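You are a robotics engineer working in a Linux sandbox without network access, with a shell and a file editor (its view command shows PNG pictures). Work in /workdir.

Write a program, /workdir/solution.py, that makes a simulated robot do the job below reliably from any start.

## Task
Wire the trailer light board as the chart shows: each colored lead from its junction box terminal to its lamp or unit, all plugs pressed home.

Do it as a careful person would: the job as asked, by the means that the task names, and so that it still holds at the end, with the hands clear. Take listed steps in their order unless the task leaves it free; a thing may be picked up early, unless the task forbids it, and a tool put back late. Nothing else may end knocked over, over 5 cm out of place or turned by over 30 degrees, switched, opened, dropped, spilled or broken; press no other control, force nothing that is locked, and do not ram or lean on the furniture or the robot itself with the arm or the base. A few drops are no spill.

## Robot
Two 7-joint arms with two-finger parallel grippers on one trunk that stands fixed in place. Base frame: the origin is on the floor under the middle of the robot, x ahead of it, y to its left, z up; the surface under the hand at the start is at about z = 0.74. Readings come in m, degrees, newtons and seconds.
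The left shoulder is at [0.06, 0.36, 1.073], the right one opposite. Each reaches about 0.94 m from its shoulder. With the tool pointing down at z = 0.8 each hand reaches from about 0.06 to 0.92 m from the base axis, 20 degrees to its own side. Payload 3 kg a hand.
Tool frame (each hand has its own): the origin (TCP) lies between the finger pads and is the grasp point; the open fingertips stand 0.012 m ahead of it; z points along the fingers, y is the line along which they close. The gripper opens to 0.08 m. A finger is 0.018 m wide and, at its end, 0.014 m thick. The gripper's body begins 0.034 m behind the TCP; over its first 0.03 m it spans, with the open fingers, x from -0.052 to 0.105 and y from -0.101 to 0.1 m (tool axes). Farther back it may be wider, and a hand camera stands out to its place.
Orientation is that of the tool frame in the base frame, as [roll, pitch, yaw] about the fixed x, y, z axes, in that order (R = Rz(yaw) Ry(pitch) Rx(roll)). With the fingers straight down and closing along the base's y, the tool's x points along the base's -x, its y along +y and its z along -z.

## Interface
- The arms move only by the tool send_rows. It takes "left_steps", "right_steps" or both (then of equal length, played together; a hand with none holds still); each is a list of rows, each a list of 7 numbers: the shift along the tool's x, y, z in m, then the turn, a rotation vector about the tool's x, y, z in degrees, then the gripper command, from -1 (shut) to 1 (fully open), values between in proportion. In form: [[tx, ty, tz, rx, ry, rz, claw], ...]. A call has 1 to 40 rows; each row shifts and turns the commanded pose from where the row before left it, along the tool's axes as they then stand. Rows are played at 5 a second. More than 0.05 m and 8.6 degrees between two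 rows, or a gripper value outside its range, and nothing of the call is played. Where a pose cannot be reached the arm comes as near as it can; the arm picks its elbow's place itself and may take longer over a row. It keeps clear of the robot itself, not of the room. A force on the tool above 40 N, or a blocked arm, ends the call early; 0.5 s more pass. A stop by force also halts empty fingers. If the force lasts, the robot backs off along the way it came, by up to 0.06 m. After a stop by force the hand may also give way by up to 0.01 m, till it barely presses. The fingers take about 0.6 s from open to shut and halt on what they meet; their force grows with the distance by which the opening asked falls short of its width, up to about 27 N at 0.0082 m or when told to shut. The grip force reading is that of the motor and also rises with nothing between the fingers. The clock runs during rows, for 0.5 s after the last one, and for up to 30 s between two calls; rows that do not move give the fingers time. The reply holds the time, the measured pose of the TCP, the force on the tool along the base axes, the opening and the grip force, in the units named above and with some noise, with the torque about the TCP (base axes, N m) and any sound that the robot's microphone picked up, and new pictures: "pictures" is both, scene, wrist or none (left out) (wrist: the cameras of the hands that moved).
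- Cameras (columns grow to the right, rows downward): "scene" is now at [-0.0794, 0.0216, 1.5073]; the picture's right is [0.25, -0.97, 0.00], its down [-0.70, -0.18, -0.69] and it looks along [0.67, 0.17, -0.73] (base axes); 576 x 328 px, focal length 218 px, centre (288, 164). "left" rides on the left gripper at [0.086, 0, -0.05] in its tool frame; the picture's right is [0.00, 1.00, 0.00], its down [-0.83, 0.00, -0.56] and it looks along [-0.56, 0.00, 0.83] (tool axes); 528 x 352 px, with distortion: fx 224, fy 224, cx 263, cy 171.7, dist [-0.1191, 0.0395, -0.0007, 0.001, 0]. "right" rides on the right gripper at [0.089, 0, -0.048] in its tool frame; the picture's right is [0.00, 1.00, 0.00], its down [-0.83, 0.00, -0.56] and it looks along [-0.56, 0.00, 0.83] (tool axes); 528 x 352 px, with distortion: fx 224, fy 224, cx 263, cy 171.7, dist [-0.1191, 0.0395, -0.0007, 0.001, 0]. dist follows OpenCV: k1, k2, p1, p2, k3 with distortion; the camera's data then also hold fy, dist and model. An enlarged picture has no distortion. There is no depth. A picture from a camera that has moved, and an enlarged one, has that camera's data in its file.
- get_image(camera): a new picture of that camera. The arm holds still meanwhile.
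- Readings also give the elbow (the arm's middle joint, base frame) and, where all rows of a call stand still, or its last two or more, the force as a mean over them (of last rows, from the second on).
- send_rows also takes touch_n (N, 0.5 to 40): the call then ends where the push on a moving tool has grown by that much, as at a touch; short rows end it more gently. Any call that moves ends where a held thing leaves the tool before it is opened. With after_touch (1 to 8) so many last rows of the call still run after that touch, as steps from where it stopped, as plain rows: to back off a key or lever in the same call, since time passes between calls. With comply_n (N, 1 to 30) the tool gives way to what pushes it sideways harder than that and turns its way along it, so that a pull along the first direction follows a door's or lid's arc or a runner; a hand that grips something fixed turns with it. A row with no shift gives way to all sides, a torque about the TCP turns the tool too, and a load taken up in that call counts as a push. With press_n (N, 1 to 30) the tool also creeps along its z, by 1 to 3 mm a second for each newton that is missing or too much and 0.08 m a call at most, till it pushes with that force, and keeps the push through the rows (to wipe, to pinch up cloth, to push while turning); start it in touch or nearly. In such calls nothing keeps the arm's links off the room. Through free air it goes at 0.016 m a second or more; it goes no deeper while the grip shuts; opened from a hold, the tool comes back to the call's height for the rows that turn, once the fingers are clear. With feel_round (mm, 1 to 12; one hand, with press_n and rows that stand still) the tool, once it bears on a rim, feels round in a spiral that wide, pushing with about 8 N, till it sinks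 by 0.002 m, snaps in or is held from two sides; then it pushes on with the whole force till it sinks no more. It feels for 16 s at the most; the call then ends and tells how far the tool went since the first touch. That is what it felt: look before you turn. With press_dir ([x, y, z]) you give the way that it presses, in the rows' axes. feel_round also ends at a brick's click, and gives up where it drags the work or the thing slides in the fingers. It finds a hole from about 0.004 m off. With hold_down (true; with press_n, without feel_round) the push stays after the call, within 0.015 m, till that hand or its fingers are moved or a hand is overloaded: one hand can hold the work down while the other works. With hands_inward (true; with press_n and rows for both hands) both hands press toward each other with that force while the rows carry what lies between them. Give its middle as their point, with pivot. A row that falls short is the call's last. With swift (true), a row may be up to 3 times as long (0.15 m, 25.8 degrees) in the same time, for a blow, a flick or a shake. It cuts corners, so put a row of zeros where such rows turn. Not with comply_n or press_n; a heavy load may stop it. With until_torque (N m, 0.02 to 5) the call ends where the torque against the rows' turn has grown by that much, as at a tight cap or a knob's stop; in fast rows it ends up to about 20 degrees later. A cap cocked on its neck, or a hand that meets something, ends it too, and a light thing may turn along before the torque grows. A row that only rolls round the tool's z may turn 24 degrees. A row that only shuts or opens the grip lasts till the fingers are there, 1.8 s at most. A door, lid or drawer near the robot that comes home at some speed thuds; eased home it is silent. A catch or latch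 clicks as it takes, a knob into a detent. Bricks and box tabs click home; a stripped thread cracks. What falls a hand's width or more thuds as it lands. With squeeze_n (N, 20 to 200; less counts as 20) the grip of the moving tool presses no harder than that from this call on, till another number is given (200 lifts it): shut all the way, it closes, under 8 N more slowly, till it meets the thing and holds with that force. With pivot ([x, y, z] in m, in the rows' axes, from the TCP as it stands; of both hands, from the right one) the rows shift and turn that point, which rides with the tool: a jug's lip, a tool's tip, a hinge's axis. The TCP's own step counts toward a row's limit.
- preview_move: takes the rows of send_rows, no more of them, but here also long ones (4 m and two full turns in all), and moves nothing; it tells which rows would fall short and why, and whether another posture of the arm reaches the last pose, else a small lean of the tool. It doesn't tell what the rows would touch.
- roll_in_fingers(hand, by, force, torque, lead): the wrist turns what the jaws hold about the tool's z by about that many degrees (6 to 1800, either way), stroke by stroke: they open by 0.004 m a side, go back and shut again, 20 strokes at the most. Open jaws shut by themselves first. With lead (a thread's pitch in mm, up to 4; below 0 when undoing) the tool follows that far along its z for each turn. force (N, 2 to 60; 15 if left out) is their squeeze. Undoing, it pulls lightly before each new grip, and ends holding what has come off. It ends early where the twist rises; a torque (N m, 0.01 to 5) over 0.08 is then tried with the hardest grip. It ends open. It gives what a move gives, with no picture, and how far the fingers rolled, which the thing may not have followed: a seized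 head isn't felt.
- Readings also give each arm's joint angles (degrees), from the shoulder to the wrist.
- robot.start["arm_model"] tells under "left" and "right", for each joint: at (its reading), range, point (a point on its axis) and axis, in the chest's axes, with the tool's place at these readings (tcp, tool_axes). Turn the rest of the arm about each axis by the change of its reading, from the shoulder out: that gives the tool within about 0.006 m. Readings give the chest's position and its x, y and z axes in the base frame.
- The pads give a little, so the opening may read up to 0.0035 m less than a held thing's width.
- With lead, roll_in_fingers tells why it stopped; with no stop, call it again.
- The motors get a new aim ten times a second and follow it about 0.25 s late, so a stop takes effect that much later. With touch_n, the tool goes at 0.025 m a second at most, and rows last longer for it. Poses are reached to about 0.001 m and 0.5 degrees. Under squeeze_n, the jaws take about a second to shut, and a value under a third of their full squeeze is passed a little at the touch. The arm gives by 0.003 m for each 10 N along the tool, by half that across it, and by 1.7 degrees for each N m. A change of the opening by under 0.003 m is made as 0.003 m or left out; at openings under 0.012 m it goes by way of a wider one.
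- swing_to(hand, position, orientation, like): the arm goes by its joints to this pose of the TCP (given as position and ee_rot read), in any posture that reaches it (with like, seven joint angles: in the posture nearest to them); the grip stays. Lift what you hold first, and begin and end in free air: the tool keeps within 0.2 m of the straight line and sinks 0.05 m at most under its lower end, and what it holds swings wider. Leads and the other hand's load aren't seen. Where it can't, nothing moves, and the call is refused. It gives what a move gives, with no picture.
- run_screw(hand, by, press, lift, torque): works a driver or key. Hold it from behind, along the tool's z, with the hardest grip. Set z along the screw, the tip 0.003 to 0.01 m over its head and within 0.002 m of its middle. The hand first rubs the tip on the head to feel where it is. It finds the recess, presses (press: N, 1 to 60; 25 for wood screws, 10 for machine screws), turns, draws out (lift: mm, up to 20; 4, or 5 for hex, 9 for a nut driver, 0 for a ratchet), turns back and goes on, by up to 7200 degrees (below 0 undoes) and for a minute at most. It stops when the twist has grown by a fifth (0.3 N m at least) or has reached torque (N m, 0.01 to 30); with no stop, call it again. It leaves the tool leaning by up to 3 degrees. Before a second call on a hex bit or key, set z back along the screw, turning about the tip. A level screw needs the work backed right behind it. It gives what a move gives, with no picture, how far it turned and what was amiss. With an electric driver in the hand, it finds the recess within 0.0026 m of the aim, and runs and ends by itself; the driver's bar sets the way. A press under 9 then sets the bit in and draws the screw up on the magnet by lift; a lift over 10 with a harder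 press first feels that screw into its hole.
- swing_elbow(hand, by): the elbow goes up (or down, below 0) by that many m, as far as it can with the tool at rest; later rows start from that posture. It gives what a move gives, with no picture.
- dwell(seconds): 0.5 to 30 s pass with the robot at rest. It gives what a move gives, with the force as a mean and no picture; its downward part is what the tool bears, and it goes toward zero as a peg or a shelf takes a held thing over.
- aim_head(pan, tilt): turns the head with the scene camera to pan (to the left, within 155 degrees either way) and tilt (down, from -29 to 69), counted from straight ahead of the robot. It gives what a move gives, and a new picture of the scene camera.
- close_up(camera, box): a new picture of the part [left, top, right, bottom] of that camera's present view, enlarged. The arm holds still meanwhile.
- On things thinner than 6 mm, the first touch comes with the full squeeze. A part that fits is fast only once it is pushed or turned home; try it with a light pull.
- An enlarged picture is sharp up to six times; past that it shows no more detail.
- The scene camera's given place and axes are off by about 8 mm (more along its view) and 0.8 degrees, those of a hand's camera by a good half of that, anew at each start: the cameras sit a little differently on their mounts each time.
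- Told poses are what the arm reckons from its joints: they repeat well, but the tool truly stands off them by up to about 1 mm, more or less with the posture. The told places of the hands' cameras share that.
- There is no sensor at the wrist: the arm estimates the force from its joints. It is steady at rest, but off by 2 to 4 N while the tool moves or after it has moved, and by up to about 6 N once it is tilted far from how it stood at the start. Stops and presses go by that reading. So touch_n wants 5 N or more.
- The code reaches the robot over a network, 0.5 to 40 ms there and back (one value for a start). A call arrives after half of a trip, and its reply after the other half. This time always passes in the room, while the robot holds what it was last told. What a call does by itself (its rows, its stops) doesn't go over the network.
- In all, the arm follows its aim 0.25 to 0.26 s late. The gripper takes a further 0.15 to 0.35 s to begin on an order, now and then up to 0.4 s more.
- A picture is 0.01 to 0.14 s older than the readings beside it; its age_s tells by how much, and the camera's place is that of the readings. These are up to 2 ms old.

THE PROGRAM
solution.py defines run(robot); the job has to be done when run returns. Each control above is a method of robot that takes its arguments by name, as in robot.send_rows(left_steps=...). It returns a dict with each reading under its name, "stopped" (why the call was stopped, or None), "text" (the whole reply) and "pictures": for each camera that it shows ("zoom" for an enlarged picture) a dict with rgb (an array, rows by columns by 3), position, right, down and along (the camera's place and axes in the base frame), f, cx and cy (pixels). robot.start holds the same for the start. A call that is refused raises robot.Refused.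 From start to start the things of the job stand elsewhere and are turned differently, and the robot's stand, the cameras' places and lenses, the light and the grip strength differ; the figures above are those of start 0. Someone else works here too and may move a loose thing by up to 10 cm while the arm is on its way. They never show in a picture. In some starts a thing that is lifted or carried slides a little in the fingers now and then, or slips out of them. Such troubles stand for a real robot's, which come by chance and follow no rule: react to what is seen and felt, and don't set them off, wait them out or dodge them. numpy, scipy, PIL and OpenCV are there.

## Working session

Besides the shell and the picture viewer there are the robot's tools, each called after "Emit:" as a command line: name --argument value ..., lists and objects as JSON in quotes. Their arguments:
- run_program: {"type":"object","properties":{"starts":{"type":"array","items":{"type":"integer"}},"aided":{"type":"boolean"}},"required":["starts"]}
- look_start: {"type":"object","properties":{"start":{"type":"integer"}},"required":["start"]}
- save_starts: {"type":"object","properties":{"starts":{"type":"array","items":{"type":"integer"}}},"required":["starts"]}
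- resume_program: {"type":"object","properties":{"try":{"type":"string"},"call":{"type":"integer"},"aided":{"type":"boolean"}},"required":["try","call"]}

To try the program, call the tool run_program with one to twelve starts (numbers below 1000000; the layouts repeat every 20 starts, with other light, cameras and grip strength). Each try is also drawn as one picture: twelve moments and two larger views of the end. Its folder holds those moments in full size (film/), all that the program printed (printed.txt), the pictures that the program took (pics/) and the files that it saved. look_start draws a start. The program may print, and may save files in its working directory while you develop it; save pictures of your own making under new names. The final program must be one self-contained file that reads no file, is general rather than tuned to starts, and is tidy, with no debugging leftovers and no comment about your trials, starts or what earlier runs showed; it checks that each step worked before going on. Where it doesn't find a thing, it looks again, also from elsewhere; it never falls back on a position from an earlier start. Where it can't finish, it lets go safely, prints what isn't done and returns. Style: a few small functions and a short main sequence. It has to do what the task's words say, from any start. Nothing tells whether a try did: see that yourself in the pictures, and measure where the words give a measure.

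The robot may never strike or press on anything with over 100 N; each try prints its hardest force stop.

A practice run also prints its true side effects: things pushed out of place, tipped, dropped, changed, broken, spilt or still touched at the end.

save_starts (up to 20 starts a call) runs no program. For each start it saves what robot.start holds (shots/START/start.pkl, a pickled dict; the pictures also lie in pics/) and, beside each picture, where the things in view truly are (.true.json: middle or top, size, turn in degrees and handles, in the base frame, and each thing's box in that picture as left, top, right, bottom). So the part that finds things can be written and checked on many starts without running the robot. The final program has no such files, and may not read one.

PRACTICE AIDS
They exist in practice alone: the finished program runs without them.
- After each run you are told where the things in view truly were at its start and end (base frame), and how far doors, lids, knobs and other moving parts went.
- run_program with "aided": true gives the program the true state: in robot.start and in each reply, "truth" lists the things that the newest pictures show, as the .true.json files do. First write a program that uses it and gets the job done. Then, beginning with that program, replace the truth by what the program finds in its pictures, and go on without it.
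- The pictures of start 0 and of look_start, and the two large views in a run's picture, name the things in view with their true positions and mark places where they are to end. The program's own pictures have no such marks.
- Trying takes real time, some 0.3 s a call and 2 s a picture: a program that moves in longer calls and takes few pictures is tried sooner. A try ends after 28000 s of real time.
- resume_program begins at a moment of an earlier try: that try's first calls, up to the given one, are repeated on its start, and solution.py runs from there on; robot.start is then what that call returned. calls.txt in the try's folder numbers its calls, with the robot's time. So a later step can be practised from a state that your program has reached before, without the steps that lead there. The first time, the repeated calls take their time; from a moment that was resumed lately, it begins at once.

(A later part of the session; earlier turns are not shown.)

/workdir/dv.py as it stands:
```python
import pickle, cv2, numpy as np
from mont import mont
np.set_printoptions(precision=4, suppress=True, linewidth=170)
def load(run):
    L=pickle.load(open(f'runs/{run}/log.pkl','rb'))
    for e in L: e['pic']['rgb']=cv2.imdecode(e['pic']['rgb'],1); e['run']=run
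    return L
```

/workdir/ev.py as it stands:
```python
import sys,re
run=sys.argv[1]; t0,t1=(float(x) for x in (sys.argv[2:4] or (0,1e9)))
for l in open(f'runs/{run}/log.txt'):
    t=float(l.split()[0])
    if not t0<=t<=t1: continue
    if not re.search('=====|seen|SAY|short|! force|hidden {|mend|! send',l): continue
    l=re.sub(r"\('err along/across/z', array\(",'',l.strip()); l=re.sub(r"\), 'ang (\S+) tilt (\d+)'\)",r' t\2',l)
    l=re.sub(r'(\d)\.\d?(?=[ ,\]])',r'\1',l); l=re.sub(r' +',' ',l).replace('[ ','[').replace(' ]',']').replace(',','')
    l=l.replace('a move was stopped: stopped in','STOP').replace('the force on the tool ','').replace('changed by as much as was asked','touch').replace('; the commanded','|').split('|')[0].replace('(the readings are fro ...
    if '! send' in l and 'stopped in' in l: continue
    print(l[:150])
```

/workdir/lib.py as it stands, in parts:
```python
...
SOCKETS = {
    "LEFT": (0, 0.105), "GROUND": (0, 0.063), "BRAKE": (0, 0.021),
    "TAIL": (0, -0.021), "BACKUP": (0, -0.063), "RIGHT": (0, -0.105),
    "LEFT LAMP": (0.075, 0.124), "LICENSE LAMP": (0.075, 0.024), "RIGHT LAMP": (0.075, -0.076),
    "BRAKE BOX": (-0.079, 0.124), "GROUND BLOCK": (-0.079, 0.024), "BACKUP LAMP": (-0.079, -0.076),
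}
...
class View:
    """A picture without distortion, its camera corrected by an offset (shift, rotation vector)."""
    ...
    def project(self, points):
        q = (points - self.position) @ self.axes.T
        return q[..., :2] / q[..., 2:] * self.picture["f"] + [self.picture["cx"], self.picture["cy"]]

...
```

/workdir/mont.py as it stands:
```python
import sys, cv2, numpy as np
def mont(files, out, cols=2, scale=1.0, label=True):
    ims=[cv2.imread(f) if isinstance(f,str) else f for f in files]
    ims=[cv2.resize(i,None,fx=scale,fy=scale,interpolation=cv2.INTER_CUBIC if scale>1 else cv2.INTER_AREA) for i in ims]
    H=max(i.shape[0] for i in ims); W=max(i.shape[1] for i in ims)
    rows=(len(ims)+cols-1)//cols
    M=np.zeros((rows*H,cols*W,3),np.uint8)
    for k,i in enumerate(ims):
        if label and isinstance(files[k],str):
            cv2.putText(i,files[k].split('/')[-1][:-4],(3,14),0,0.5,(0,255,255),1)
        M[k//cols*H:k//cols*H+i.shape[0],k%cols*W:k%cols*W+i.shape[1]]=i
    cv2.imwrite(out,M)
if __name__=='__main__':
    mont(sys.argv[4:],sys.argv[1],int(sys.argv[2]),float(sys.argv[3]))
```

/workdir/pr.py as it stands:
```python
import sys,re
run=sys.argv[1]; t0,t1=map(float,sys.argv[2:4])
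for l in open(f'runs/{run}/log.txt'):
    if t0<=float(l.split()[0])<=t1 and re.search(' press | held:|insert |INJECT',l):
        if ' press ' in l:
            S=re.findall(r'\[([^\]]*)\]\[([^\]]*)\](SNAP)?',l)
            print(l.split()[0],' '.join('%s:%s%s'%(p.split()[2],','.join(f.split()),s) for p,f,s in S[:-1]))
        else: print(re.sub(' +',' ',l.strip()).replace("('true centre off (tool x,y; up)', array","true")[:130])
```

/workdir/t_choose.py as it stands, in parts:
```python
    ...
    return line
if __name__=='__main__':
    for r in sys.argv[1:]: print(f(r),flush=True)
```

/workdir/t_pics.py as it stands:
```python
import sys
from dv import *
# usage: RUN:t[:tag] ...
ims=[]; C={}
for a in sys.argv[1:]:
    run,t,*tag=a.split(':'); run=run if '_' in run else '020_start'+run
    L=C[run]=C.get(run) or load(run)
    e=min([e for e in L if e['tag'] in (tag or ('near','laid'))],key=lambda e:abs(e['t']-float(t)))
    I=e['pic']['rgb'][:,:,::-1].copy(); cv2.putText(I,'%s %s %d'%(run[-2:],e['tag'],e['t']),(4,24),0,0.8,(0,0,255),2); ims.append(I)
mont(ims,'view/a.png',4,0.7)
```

View /workdir/view/a.png

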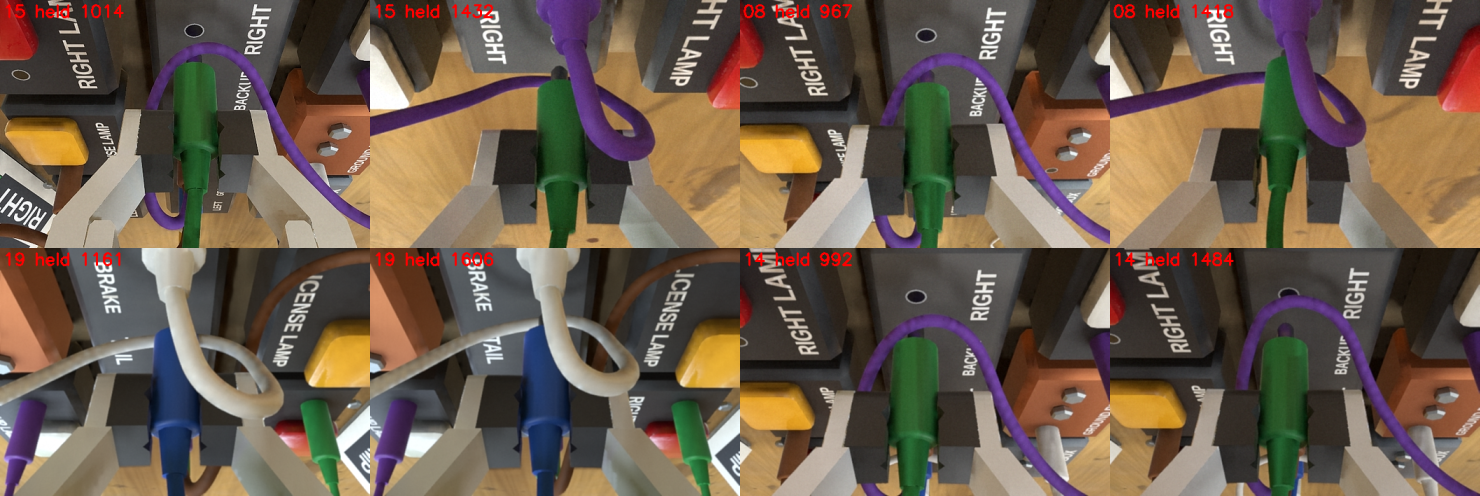

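```bash
cd /workdir; cat > t_insp.py <<'E'
import sys
from dv import *
# usage: RUN:t ... -> the three inspection views after time t
ims=[]
for a in sys.argv[1:]:
    run,t=a.split(':'); L=[e for e in load(run) if e['tag']=='inspect' and e['t']>float(t)][:3]
    for e in L:
        I=e['pic']['rgb'][:,:,::-1].copy(); cv2.putText(I,'%s %d'%(run[9:],e['t']),(4,24),0,0.8,(0,0,255),2); ims.append(I)
mont(ims,'view/a.png',3,1.0)
E
python3 t_insp.py 023_start1015:387 023_start100019:1057 023_start2014:886; python3 pr.py 023_start50007 0 4000 | grep -v held | cut -c1-110
```

```text
137 #67 insert right BRAKE
154 1.5:-1,0,-1 -0.7:-1,0,-1 -2.5:1,0,0 -3.2:2,-1,2 -4.7:1,-4,4 -4.9:1,-5,5 -5.7:0,-5,7 -6.:4,-3,9 -6.5:4,-4,1
184 #93 insert right BRAKE BOX
199 0.6:0,0,-2 -1.2:1,0,-1 -2.4:-2,-3,0 -3.3:0,-4,2 -3.6:-2,-4,4 -5.2:-2,-5,7 -5.4:0,-4,7 -5.9:-1,-3,8 -7.8:2,
1236 #603 insert right RIGHT
1253 0.1:-1,0,0 -1.5:-1,0,-1 -2.9:1,1,0 -3.4:-1,0,3 -4.2:-2,-1,6 -4.7:-2,-1,7 -5.7:-2,-1,10 -6.1:0,-2,11 -6.7:
1284 #629 insert right RIGHT LAMP
1302 1.1:0,0,1 -1.7:0,0,2 -2.1:-1,0,3 -3.3:-3,-3,5 -4.:-1,-3,7 -4.5:0,-5,8 -5.2:1,-2,9 -5.5:2,-2,11 -5.7:0,-2,
2582 #1302 insert left TAIL
2598 0.8:1,1,0 0.3:-1,2,3 -0.8:1,2,5 -1.4:1,2,7 -1.8:3,1,9 -2.:4,1,11 -2.4:5,-1,13 -3.4:6,0,15 -4.9:4,0,14 -5.
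2628 #1327 insert left LICENSE LAMP
2636 5.9:-1,1,8 6.:2,1,10 6.1:2,1,12 6.1:1,3,16
2646 6.1:0,2,7 6.2:2,3,10 6.2:4,4,13 6.1:2,5,17
2655 6.:0,2,9 6.1:3,0,12 6.2:3,0,14
2664 6.1:-1,1,7 6.1:0,1,10 6.2:2,0,14
2673 6.2:-1,2,8 6.2:3,1,10 6.1:4,1,13 6.1:3,2,16
2683 6.1:0,1,6 6.:3,1,10 6.:3,2,13 6.:2,2,15
2695 2.7:-2,1,4 1.9:-3,2,6 1.4:-1,2,8 0.7:1,2,9 -1.3:2,2,9 -2.8:4,2,9SNAP
2810 #1429 insert left LEFT
2823 1.8:-1,-1,2 1.8:-1,-3,6 1.8:1,-4,8 1.9:1,-5,13 -1.3:4,-2,7 -1.3:1,1,12 -2.1:1,4,15 -3.8:4,4,13 -5.5:4,3,1
2853 #1452 insert left LEFT LAMP
2863 2.7:1,-1,3 2.6:1,-1,5 2.7:5,-2,6 2.7:4,-2,10 2.7:6,-2,13 2.7:5,-1,16
2880 2.5:0,-2,2 1.9:0,-2,4 1.4:2,-4,6 0.6:3,-4,7 -0.4:3,-5,10 -0.6:3,-5,10 -1.1:0,-5,15 -1.8:-3,-2,18 -2.5:-4,
3058 #1564 insert right BACKUP
3075 1.:1,0,0 -0.9:0,-1,2 -2.5:1,0,0 -3.7:1,0,2 -4.5:0,-1,5 -5.7:2,1,6 -5.9:4,1,6 -6.4:3,0,9 -6.8:4,1,11 -7.2:
3104 #1590 insert right BACKUP LAMP
3119 1.5:-1,0,0 0.9:-3,-1,4 0.4:-4,-1,6 -0.4:-3,1,8 -0.8:-1,2,10 -1.2:-2,3,11 -1.7:-2,3,14 -2.2:1,4,16 -3.:1,3
3504 #1793 insert left GROUND
3517 1.7:-1,0,2 0.5:0,0,3 -0.4:1,-2,4 -1.5:1,-2,6 -2.3:4,-2,6 -2.7:4,-3,10 -2.9:6,-2,11 -5.5:6,-2,11 -6.2:7,-2
3548 #1816 insert left GROUND BLOCK
3556 4.4:1,0,7 4.4:1,1,8 4.4:2,2,12 4.4:3,2,15
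3567 3.7:1,-1,5 3.7:4,-3,6 3.9:5,-1,10 3.9:5,-3,13 3.8:5,-1,17
3576 4.2:0,2,8 4.2:-1,1,11 4.2:1,3,15
3589 2.1:0,0,3 1.6:2,0,4 0.5:3,-2,6 0.:4,-4,8 -0.6:4,-3,11 -1.6:2,-4,13 -4.8:0,-7,9SNAP
```

View /workdir/view/a.png

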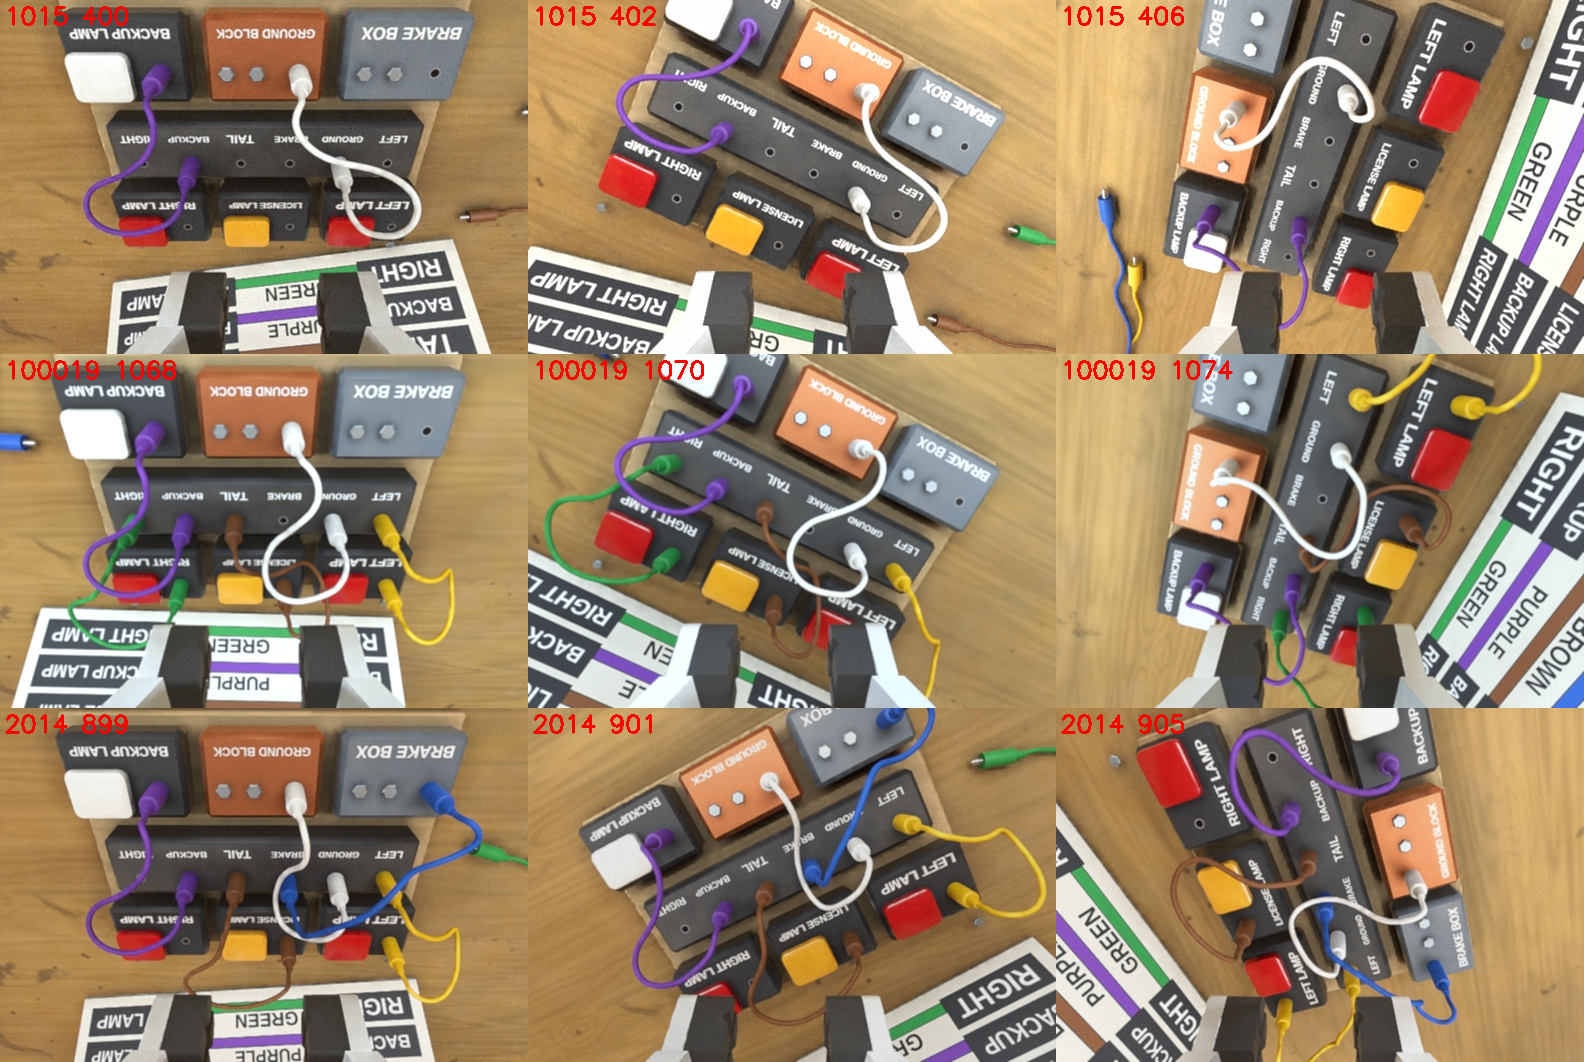

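```bash
cd /workdir; cat > t_loop.py <<'E'
import sys
from dv import *
import lib
from lib import View
import re
HUES=dict(purple=(125,150),green=(55,90),blue=(103,120),yellow=(21,34))
def mask(rgb,col):
    hsv=cv2.cvtColor(np.uint8(rgb),cv2.COLOR_RGB2HSV)
    if col=='white': return (hsv[...,1]<50)&(hsv[...,2]>150)
    if col=='brown': return (hsv[...,0]<14)&(hsv[...,1]>100)&(hsv[...,2]<175)&(hsv[...,0]>4)
    a,b=HUES[col]; return (hsv[...,0]>=a)&(hsv[...,0]<=b)&(hsv[...,1]>(130 if col=='yellow' else 90))
def cloud(L,col,mid):
    g=np.stack(np.meshgrid(np.arange(-.13,.14,.002),np.arange(-.18,.19,.002),np.arange(.008,.12,.002),indexing='ij'),-1).reshape(-1,3)
    ok=np.ones(len(g),bool); n=np.zeros(len(g))
    for e in L:
        v=View(e['pic'],e['offset']); m=cv2.dilate(np.uint8(mask(e['pic']['rgb'],col)),np.ones((2,2)))>0
        uv=v.project(g+mid).round().astype(int); ins=(uv[:,0]>=0)&(uv[:,1]>=0)&(uv[:,0]<m.shape[1])&(uv[:,1]<m.shape[0])
        hit=np.zeros(len(g),bool); hit[ins]=m[uv[ins,1],uv[ins,0]]; n+=hit
    return g[n>=max(3,len(L)-1)]
def draw(P,label):
    S=1500; I=np.full((420,570,3),255,np.uint8); xy=lambda x,y:(int(285-y*S),int(210-x*S))
    for x,y in lib.SOCKETS.values(): cv2.circle(I,xy(x,y),10,(0,0,0),1)
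    for p in P[np.argsort(P[:,2])]:
        c=cv2.applyColorMap(np.uint8([[np.clip(p[2]/0.1*255,0,255)]]),cv2.COLORMAP_JET)[0,0]; cv2.circle(I,xy(p[0],p[1]),1,c.tolist(),-1)
    for k in range(11): cv2.putText(I,str(k*10),(4+k*34,414),0,0.45,cv2.applyColorMap(np.uint8([[k*25.5]]),cv2.COLORMAP_JET)[0,0].tolist(),2)
    cv2.putText(I,label,(4,20),0,0.6,(0,0,0),2); return I
if __name__=='__main__':
    ims=[]
    for a in sys.argv[1:]:
        run,t,cols=a.split(':'); L=[e for e in load(run) if e['tag']=='inspect' and e['t']>float(t)]; L=[e for e in L if e['t']<L[0]['t']+25]
        ims.append(draw(np.concatenate([cloud(L,c,L[0]['point']) for c in cols.split(',')]),'%s %s %s'%(run[9:],t,cols)))
    mont(ims,'view/a.png',3,0.9)
E
python3 t_loop.py 023_start1015:387:purple,white 023_start100019:1057:purple,white 023_start2014:886:purple,blue,yellow 023_start812:1000:purple,white,green 023_start330001:900:purple,white,green 023_start2014:886:brown
```

```text
(no output)
```

View /workdir/view/a.png

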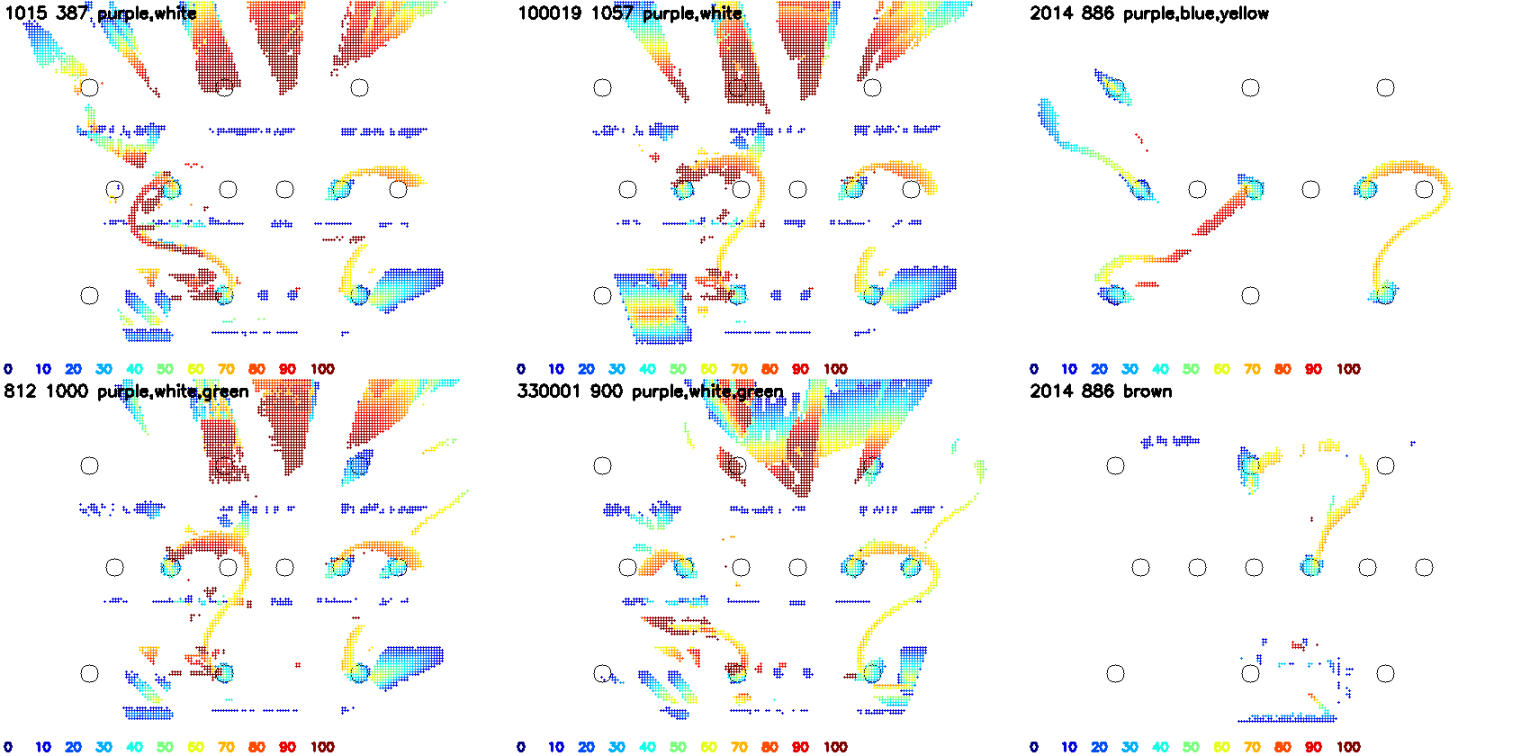

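```bash
cd /workdir; python3 ev.py 023_start50007 0 3700 | cut -c1-120; echo; python3 ev.py 023_start7009 400 900 | cut -c1-120
```

```text
58 #44 ===== blue left [-209 -154 -33] flip 1 lean 0 direct
78 #47 seen near [443 -73 748] dir 111
122 #62 seen laid [445 -69 746] dir 99
124 #64 seen near [445 -68 746] dir 98
241 #136 ===== brown left [38 504 -35] flip 1 lean 0 relay
257 #139 seen near [695 588 746] dir 102
321 #173 ===== brown left [-284 126 -35] flip 1 lean 0 relay
337 #176 seen near [369 207 746] dir 89
396 #210 ===== brown left [-299 -130 -33] flip -1 lean 0 relay
414 #213 seen near [353 -49 748] dir -95
471 #247 ===== brown left [-284 -28 -33] flip 1 lean 0 relay
486 #250 seen near [368 52 748] dir 109
544 #284 ===== brown left [-285 126 -35] flip 1 lean 0 relay
560 #287 seen near [370 205 746] dir 92
619 #321 ===== brown left [-282 126 -35] flip 1 lean 0 relay
636 #324 seen near [372 206 746] dir 93
695 #358 ===== brown left [-284 129 -35] flip 1 lean 0 relay
711 #361 seen near [370 208 746] dir 96
769 #395 ===== brown left [-284 126 -35] flip 1 lean 0 relay
787 #398 seen near [370 206 746] dir 95
844 #432 ===== brown left [-282 125 -35] flip 1 lean 0 relay
862 #435 seen near [371 205 746] dir 98
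923 #469 ===== brown left [-313 -127 -33] flip -1 lean 0 relay
942 #472 seen near [340 -44 748] dir -97
1002 #506 ===== brown left [-307 -41 -33] flip 1 lean 0 relay
1018 #509 seen near [339 40 748] dir 135
1078 #543 ===== green left [-27 245 -35] flip -1 lean 0 relay
1096 #546 seen near [627 326 746] dir -83
1160 #580 ===== green left [-277 -26 -33] flip 1 lean 0 direct
1178 #583 seen near [375 53 748] dir 89
1220 #598 seen laid [444 -66 746] dir 108
1223 #600 seen near [445 -65 746] dir 109
1342 #675 ===== white left [-191 332 -35] flip 1 lean 0 relay
1356 #678 seen near [464 411 746] dir 93
1382 #686 ! short left [0 10 5] [13 16 0 162 -33 1 -42]
1415 #712 ===== white left [-283 -122 -33] flip -1 lean 0 relay
1432 #715 seen near [368 -41 748] dir -92
1489 #749 ===== white left [-287 -26 -33] flip 1 lean 0 relay
1504 #752 seen near [367 51 748] dir 93
1561 #786 ===== white left [-272 123 -35] flip 1 lean 0 relay
1576 #789 seen near [381 205 746] dir 100
1635 #823 ===== white left [-313 -128 -33] flip -1 lean 0 relay
1652 #826 seen near [338 -49 748] dir -113
1657 #827 ! short left [-0 -0 11] [34 29 18 133 -28 19 -36]
1657 #827 SAY the fingers did not get down to the white plug
1693 #855 ===== white left [-313 -128 -33] flip -1 lean 0 relay
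1710 #858 seen near [339 -49 748] dir -113
1716 #859 ! short left [1 0 11] [34 29 18 133 -26 20 -37]
1716 #859 SAY the fingers did not get down to the white plug
1751 #887 ===== white left [-288 125 -35] flip 1 lean 0 relay
1765 #890 seen near [366 206 746] dir 92
1824 #924 ===== white left [-288 126 -35] flip 1 lean 0 relay
1836 #927 seen near [367 206 746] dir 92
1897 #961 ===== white left [-287 128 -35] flip 1 lean 0 relay
1911 #964 seen near [368 208 746] dir 94
1969 #998 ===== white left [-314 -119 -33] flip 1 lean 0 relay
1984 #1001 seen near [334 -47 748] dir -118
1990 #1002 ! short left [0 -1 10] [-73 -39 137 130 57 30 80]
1990 #1002 SAY the fingers did not get down to the white plug
2024 #1030 ===== white left [-287 126 -35] flip 1 lean 0 relay
2039 #1033 seen near [368 206 746] dir 94
2047 #1037 ! force left [-6 0 10] [367 219 753]
2097 #1067 ===== white left [-311 -119 -33] flip -1 lean 0 relay
2113 #1070 seen near [335 -45 748] dir -119
2118 #1071 ! short left [1 -0 11] [34 29 18 134 -27 19 -42]
2118 #1071 SAY the fingers did not get down to the white plug
2156 #1099 ===== white left [-285 125 -35] flip 1 lean 0 relay
2171 #1102 seen near [368 206 746] dir 94
2232 #1136 ===== white left [-285 126 -35] flip 1 lean 0 relay
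2247 #1139 seen near [369 207 746] dir 94
2306 #1173 ===== white left [-311 -113 -33] flip -1 lean 0 relay
2322 #1176 seen near [334 -45 748] dir -117
2327 #1177 ! short left [0 -0 11] [34 29 18 134 -26 19 -40]
2327 #1177 SAY the fingers did not get down to the white plug
2361 #1205 ===== brown left [-308 105 -35] flip 1 lean 0 relay
2375 #1208 seen near [342 190 746] dir 127
2436 #1242 ===== brown left [-314 -122 -33] flip -1 lean 0 relay
2450 #1245 seen near [336 -41 748] dir -85
2510 #1279 ===== brown right [-290 -293 -35] flip 1 lean 0 direct
2524 #1282 seen near [363 -211 748] dir -82
2567 #1297 seen laid [435 55 748] dir -115
2569 #1299 seen near [435 57 748] dir -114
2611 #1321 ! force left [-8 -4 -2] [560 31 935]
2612 #1322 ! force left [-8 -6 5] [559 29 938]
2612 #1322 ! force right [7 3 -7] [565 9 920]
2736 #1406 ===== yellow right [-14 -467 -35] flip 1 lean 0 direct
2748 #1409 seen near [639 -384 748] dir -90
2795 #1424 seen laid [442 62 748] dir -99
2797 #1426 seen near [442 60 748] dir -98
2916 #1504 ===== purple right [49 -249 -35] flip -1 lean 0 relay
2926 #1507 seen near [701 -168 748] dir 103
2988 #1541 ===== purple left [-279 128 -35] flip 1 lean 0 direct
2999 #1544 seen near [375 207 746] dir 94
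3043 #1559 seen laid [429 -57 746] dir 99
3045 #1561 seen near [430 -56 746] dir 98
3160 #1633 ===== white left [-308 -41 -33] flip 1 lean 0 relay
3168 #1636 seen near [342 32 748] dir 73
3225 #1670 ===== white right [-233 -101 -35] flip 1 lean 0 direct
3234 #1673 seen near [420 -20 748] dir -41
3279 #1688 seen laid [411 92 748] dir -146
3279 #1688 SAY the free white plug lies askew
3339 #1721 ===== white right [-245 -27 -35] flip 1 lean 0 direct
3347 #1724 seen near [410 56 748] dir -148
3377 #1733 seen laid [311 6 746] dir 32
3380 #1735 seen near [316 7 746] dir 31
3396 #1739 ! short right [0 26 0] [-4 10 30 159 -20 13 -43]
3439 #1770 ===== white right [-266 -221 -35] flip 1 lean 0 direct
3446 #1773 seen near [388 -139 748] dir -115
3490 #1788 seen laid [442 64 748] dir -118
3492 #1790 seen near [442 63 748] dir -118
3619 #1863 SAY bl:r gr:r br:l ye:l pu:r wh:l +++++------++-++++---+ cpu 426

486 #260 ===== purple right [82 -461 -35] flip 1 lean 0 direct
503 #263 seen near [736 -327 748] dir -85
550 #278 seen laid [466 63 748] dir -90
552 #280 seen near [465 64 748] dir -89
557 #281 ! short right [0 0 11] [19 38 23 117 -31 29 -24]
557 #281 SAY the fingers did not get down to the purple plug
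613 #315 ===== purple left [-270 108 -35] flip 1 lean 0 direct
624 #318 seen near [382 240 745] dir 177
654 #327 seen laid [280 -3 748] dir -85
657 #329 seen near [278 -3 748] dir -85
673 #333 ! short left [0 -26 0] [-3 10 29 159 -23 12 -41]
715 #364 ===== purple right [-269 13 -35] flip 1 lean 0 direct
730 #367 seen near [384 146 748] dir 107
787 #401 ===== purple left [-285 75 -35] flip 1 lean 0 direct
802 #404 seen near [369 207 745] dir 94
844 #419 seen laid [443 -72 745] dir 104
847 #421 seen near [443 -71 745] dir 103
```

```bash
cd /workdir; cat t_top.py; python3 t_top.py 023_start50007 220 700
```

```text
import sys
from lib import *
from dv import *
def top(L,t,half=0.62,pitch=0.002):
    S=[e for e in L if e['tag']=='scan' and t-25<e['t']<=t+1][-8:]
    P=grid(np.array([0.65,0.08,0.747]),half,pitch)[130:500]
    I=np.nanmean([View(e['pic'],e['offset']).sample(P) for e in S],axis=0)
    return np.ascontiguousarray(np.uint8(np.nan_to_num(I))[::-1,::-1,::-1])
if __name__=='__main__':
    L=load(sys.argv[1])
    mont([top(L,float(t)) for t in sys.argv[2:]],'view/a.png',2,1.0)/workdir/t_top.py:7: RuntimeWarning: Mean of empty slice
  I=np.nanmean([View(e['pic'],e['offset']).sample(P) for e in S],axis=0)
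Traceback (most recent call last):
  File "/workdir/t_top.py", line 11, in <module>
    mont([top(L,float(t)) for t in sys.argv[2:]],'view/a.png',2,1.0)
          ~~~^^^^^^^^^^^^
  File "/workdir/t_top.py", line 8, in top
    return np.ascontiguousarray(np.uint8(np.nan_to_num(I))[::-1,::-1,::-1])
                                ~~~~~~~~~~~~~~~~~~~~~~~~~~^^^^^^^^^^^^^^^^
IndexError: invalid index to scalar variable.
```

```bash
cd /workdir; python3 t_top.py 023_start50007 241 321 1078 1342 2>/dev/null
```

```text
(no output)
```

View /workdir/view/a.png

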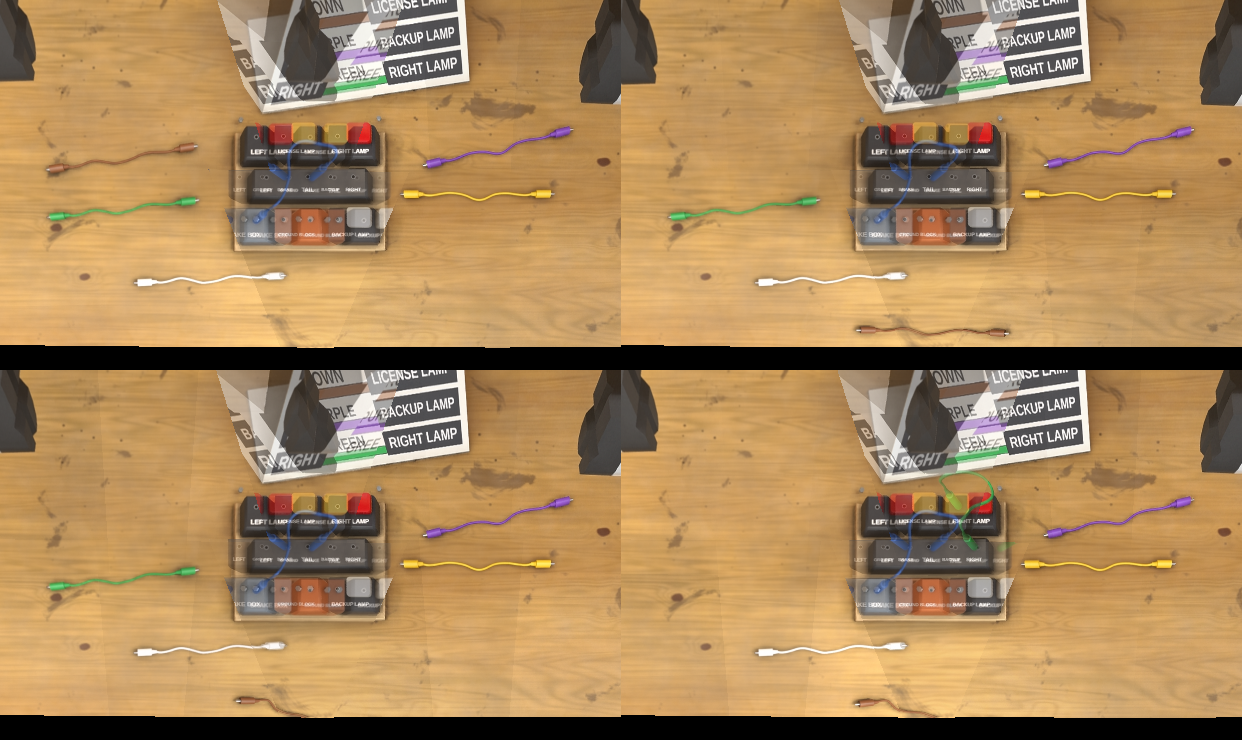

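```bash
cd /workdir; python3 ev.py 023_start1015 1190 3000 | cut -c1-130 | head -60; echo; python3 ev.py 023_start600008 1180 2400 | cut -c1-130; sed -n '/^def choose_grasp/,/^def sight/p' old/src_019/d_job.py; python3 t_pics.py 023_start1015:2600:laid 023_start1015:2705:near 023_start1015:2810:near 023_start1015:3835:near 023_start600008:1590:near 023_start600008:1615:laid 023_start600008:1690:near 023_start600008:1713:laid
```

```text
1194 #665 SAY the plug did not go home in RIGHT
1259 #699 ===== green left [-258 -81 -36] flip 1 lean 0 direct
1268 #702 seen near [398 -52 746] dir 29
1299 #711 seen laid [408 19 746] dir -143
1302 #713 seen near [412 18 746] dir -156
1316 #717 ! short left [0 -37 1] [8 9 20 158 -15 12 -45]
1363 #748 ===== green right [-293 -152 -35] flip 1 lean 0 direct
1372 #751 seen near [361 -120 746] dir -53
1415 #766 seen laid [417 40 746] dir -125
1418 #768 seen near [417 40 746] dir -124
1476 #808 ! short left [0 1 -9] [13 47 26 86 -13 43 -50]
1534 #854 ! short left [-1 0 -10] [13 47 26 86 -13 44 -50]
1558 #873 ! short left [-2 -1 -9] [13 47 26 85 -12 43 -50]
1572 #884 ! short left [-2 0 -7] [13 47 26 87 -12 44 -50]
1597 #904 ! short left [-2 -0 -9] [13 47 26 86 -12 44 -50]
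1653 #946 SAY the plug did not go home in RIGHT
1654 #947 ! send_rows None ['heard: thud']
1718 #980 ===== green right [-255 -20 -33] flip 1 lean 0 direct
1728 #983 seen near [398 9 747] dir -38
1757 #992 seen laid [425 -15 747] dir -26
1762 #994 seen near [425 -15 747] dir -26
1779 #998 ! short right [-0 28 0] [10 9 18 159 -13 11 -49]
1824 #1029 ===== green right [-275 -171 -35] flip 1 lean 0 direct
1832 #1032 seen near [381 -140 746] dir -82
1876 #1047 seen laid [430 72 746] dir -118
1878 #1049 seen near [430 72 746] dir -117
1913 #1071 ! short left [-0 -0 -8] [13 48 26 86 -13 44 -49]
1937 #1090 ! short left [-1 -1 -10] [13 48 26 85 -13 44 -50]
1960 #1109 ! short left [-1 1 -9] [12 47 26 87 -13 43 -50]
2079 #1198 SAY the plug did not go home in RIGHT
2081 #1199 ! send_rows None ['heard: thud']
2145 #1232 ===== green right [-229 17 -33] flip 1 lean 0 direct
2154 #1235 seen near [421 53 747] dir -55
2183 #1244 seen laid [391 -36 747] dir 178
2188 #1246 seen near [391 -36 747] dir 177
2203 #1250 ! short right [1 34 0] [10 9 18 158 -14 12 -47]
2248 #1281 ===== green left [-278 81 -35] flip 1 lean 0 direct
2256 #1284 seen near [377 110 747] dir 97
2298 #1299 seen laid [455 -80 747] dir 116
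2301 #1301 seen near [453 -80 747] dir 121
2334 #1322 ! short right [-1 -0 -8] [-0 36 26 105 -7 37 -63]
2374 #1354 ! short right [-0 -1 -8] [-1 36 27 106 -7 37 -64]
2481 #1435 ! short right [-2 0 -7] [-1 36 27 106 -7 37 -63]
2504 #1452 SAY the plug did not go home in RIGHT
2570 #1486 ===== green right [-279 -246 -35] flip 1 lean 0 direct
2579 #1489 seen near [376 -215 746] dir -41
2608 #1498 seen laid [507 -79 747] dir -28
2608 #1498 SAY the free green plug lies askew
2665 #1531 ===== green right [-279 -224 -35] flip 1 lean 0 direct
2674 #1534 seen near [376 -191 746] dir -52
2703 #1543 seen laid [506 -32 747] dir 23
2706 #1545 seen near [506 -33 747] dir 25
2711 #1546 ! short left [0 0 22] [21 38 18 114 -22 30 -99]
2711 #1546 SAY the fingers did not get down to the green plug
2714 #1548 ! short left [-44 -19 -99] [20 38 19 112 -22 34 -102]
2770 #1580 ===== green right [-281 -225 -35] flip 1 lean 0 direct
2778 #1583 seen near [375 -195 746] dir -54
2808 #1592 seen laid [506 -31 747] dir 23
2812 #1594 seen near [509 -31 747] dir 25
2815 #1595 ! short left [-0 -0 40] [20 36 19 114 -21 32 -101]

1183 #679 SAY the plug did not go home in RIGHT
1185 #680 ! send_rows None ['heard: thud']
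1249 #713 ===== green left [-253 -136 -33] flip 1 lean 0 direct
1261 #716 seen near [400 -55 748] dir 21
1291 #725 seen laid [412 22 748] dir -125
1294 #727 seen near [414 21 748] dir -134
1308 #731 ! short left [-0 -38 0] [10 9 19 158 -14 12 -46]
1350 #762 ===== green right [-275 -197 -35] flip 1 lean 0 direct
1358 #765 seen near [380 -113 748] dir -93
1401 #780 seen laid [456 69 748] dir -116
1404 #782 seen near [454 70 748] dir -121
1433 #798 SAY POP
1433 #798 ! send_rows None ['heard: pop']
1499 #835 SAY came out: {'RIGHT'}
1499 #835 mend
1519 #840 SAY POP
1519 #840 ! send_rows None ['heard: pop']
1573 #872 ===== green left [-230 -45 -33] flip 1 lean 0 direct
1584 #875 seen near [422 36 748] dir -139
1615 #884 seen laid [472 39 748] dir 42
1615 #884 SAY the free green plug lies askew
1672 #917 ===== green left [-281 114 -35] flip 1 lean 0 direct
1683 #920 seen near [373 193 746] dir 57
1713 #929 seen laid [466 36 748] dir 40
1713 #929 SAY the free green plug lies askew
1770 #962 ===== green left [-281 116 -35] flip 1 lean 0 direct
1781 #965 seen near [373 195 746] dir 57
1812 #974 seen laid [467 37 748] dir 40
1812 #974 SAY the free green plug lies askew
1869 #1007 ===== green left [-282 120 -35] flip 1 lean 0 direct
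1880 #1010 seen near [371 199 746] dir 61
1909 #1019 seen laid [463 37 748] dir 41
1909 #1019 SAY the free green plug lies askew
1966 #1052 ===== green left [-282 117 -35] flip 1 lean 0 direct
1977 #1055 seen near [372 198 746] dir 58
2006 #1064 seen laid [469 40 748] dir 43
2006 #1064 SAY the free green plug lies askew
2062 #1097 ===== green left [-284 117 -35] flip 1 lean 0 direct
2072 #1100 seen near [370 198 746] dir 60
2102 #1109 seen laid [469 41 748] dir 44
2102 #1109 SAY the free green plug lies askew
2157 #1142 ===== green left [-288 119 -35] flip 1 lean 0 direct
2167 #1145 seen near [368 200 746] dir 64
2196 #1154 seen laid [475 48 748] dir 48
2196 #1154 SAY the free green plug lies askew
2251 #1187 ===== green left [-187 -31 -33] flip -1 lean 0 relay
2261 #1190 seen near [464 48 748] dir 46
2324 #1224 ===== green left [-230 -109 -33] flip 1 lean 0 direct
2334 #1227 seen near [423 -28 748] dir 122
2362 #1236 seen laid [314 16 748] dir -20
2366 #1238 seen near [314 16 748] dir -21
2382 #1242 ! short left [0 -24 -0] [1 9 25 159 -18 12 -45]
def choose_grasp(arms, colours, tried):
    """The next plug to take: an easy one, first of a lead that lies in the strip, else in the order given."""
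    for yaw in (0, 0.7, -0.3):
        patches, options = [scan(arm, yaw) for arm in arms], []
        for order, colour in enumerate(colours):
            plugs = [(patch, *plug) for patch in patches for plug in patch.plugs(colour)]
            in_strip = any(tip[0] < arms[0].board.strip + 0.07 and abs(tip[1]) < 0.28 for _, _, tip, _ in plugs)
            for (patch, score, tip, direction), arm, flip in product(plugs, arms, (1, -1)):
                grasp = Grasp(arm, colour, tip, direction, flip)
                repeats = sum(old.colour == colour and np.linalg.norm(old.tip - tip) < 0.02 for old in tried)
                cost = grasp.cost(patch) + 0.7 * (1 - score) + 0.4 * repeats
                options.append(((max(cost, 1), not in_strip, order, cost), grasp))
        if options:
            return min(options, key=lambda option: option[0])[1]
    raise Trouble("no further lead was found")


def sight_plug(arm, colour, centre, radius):
```

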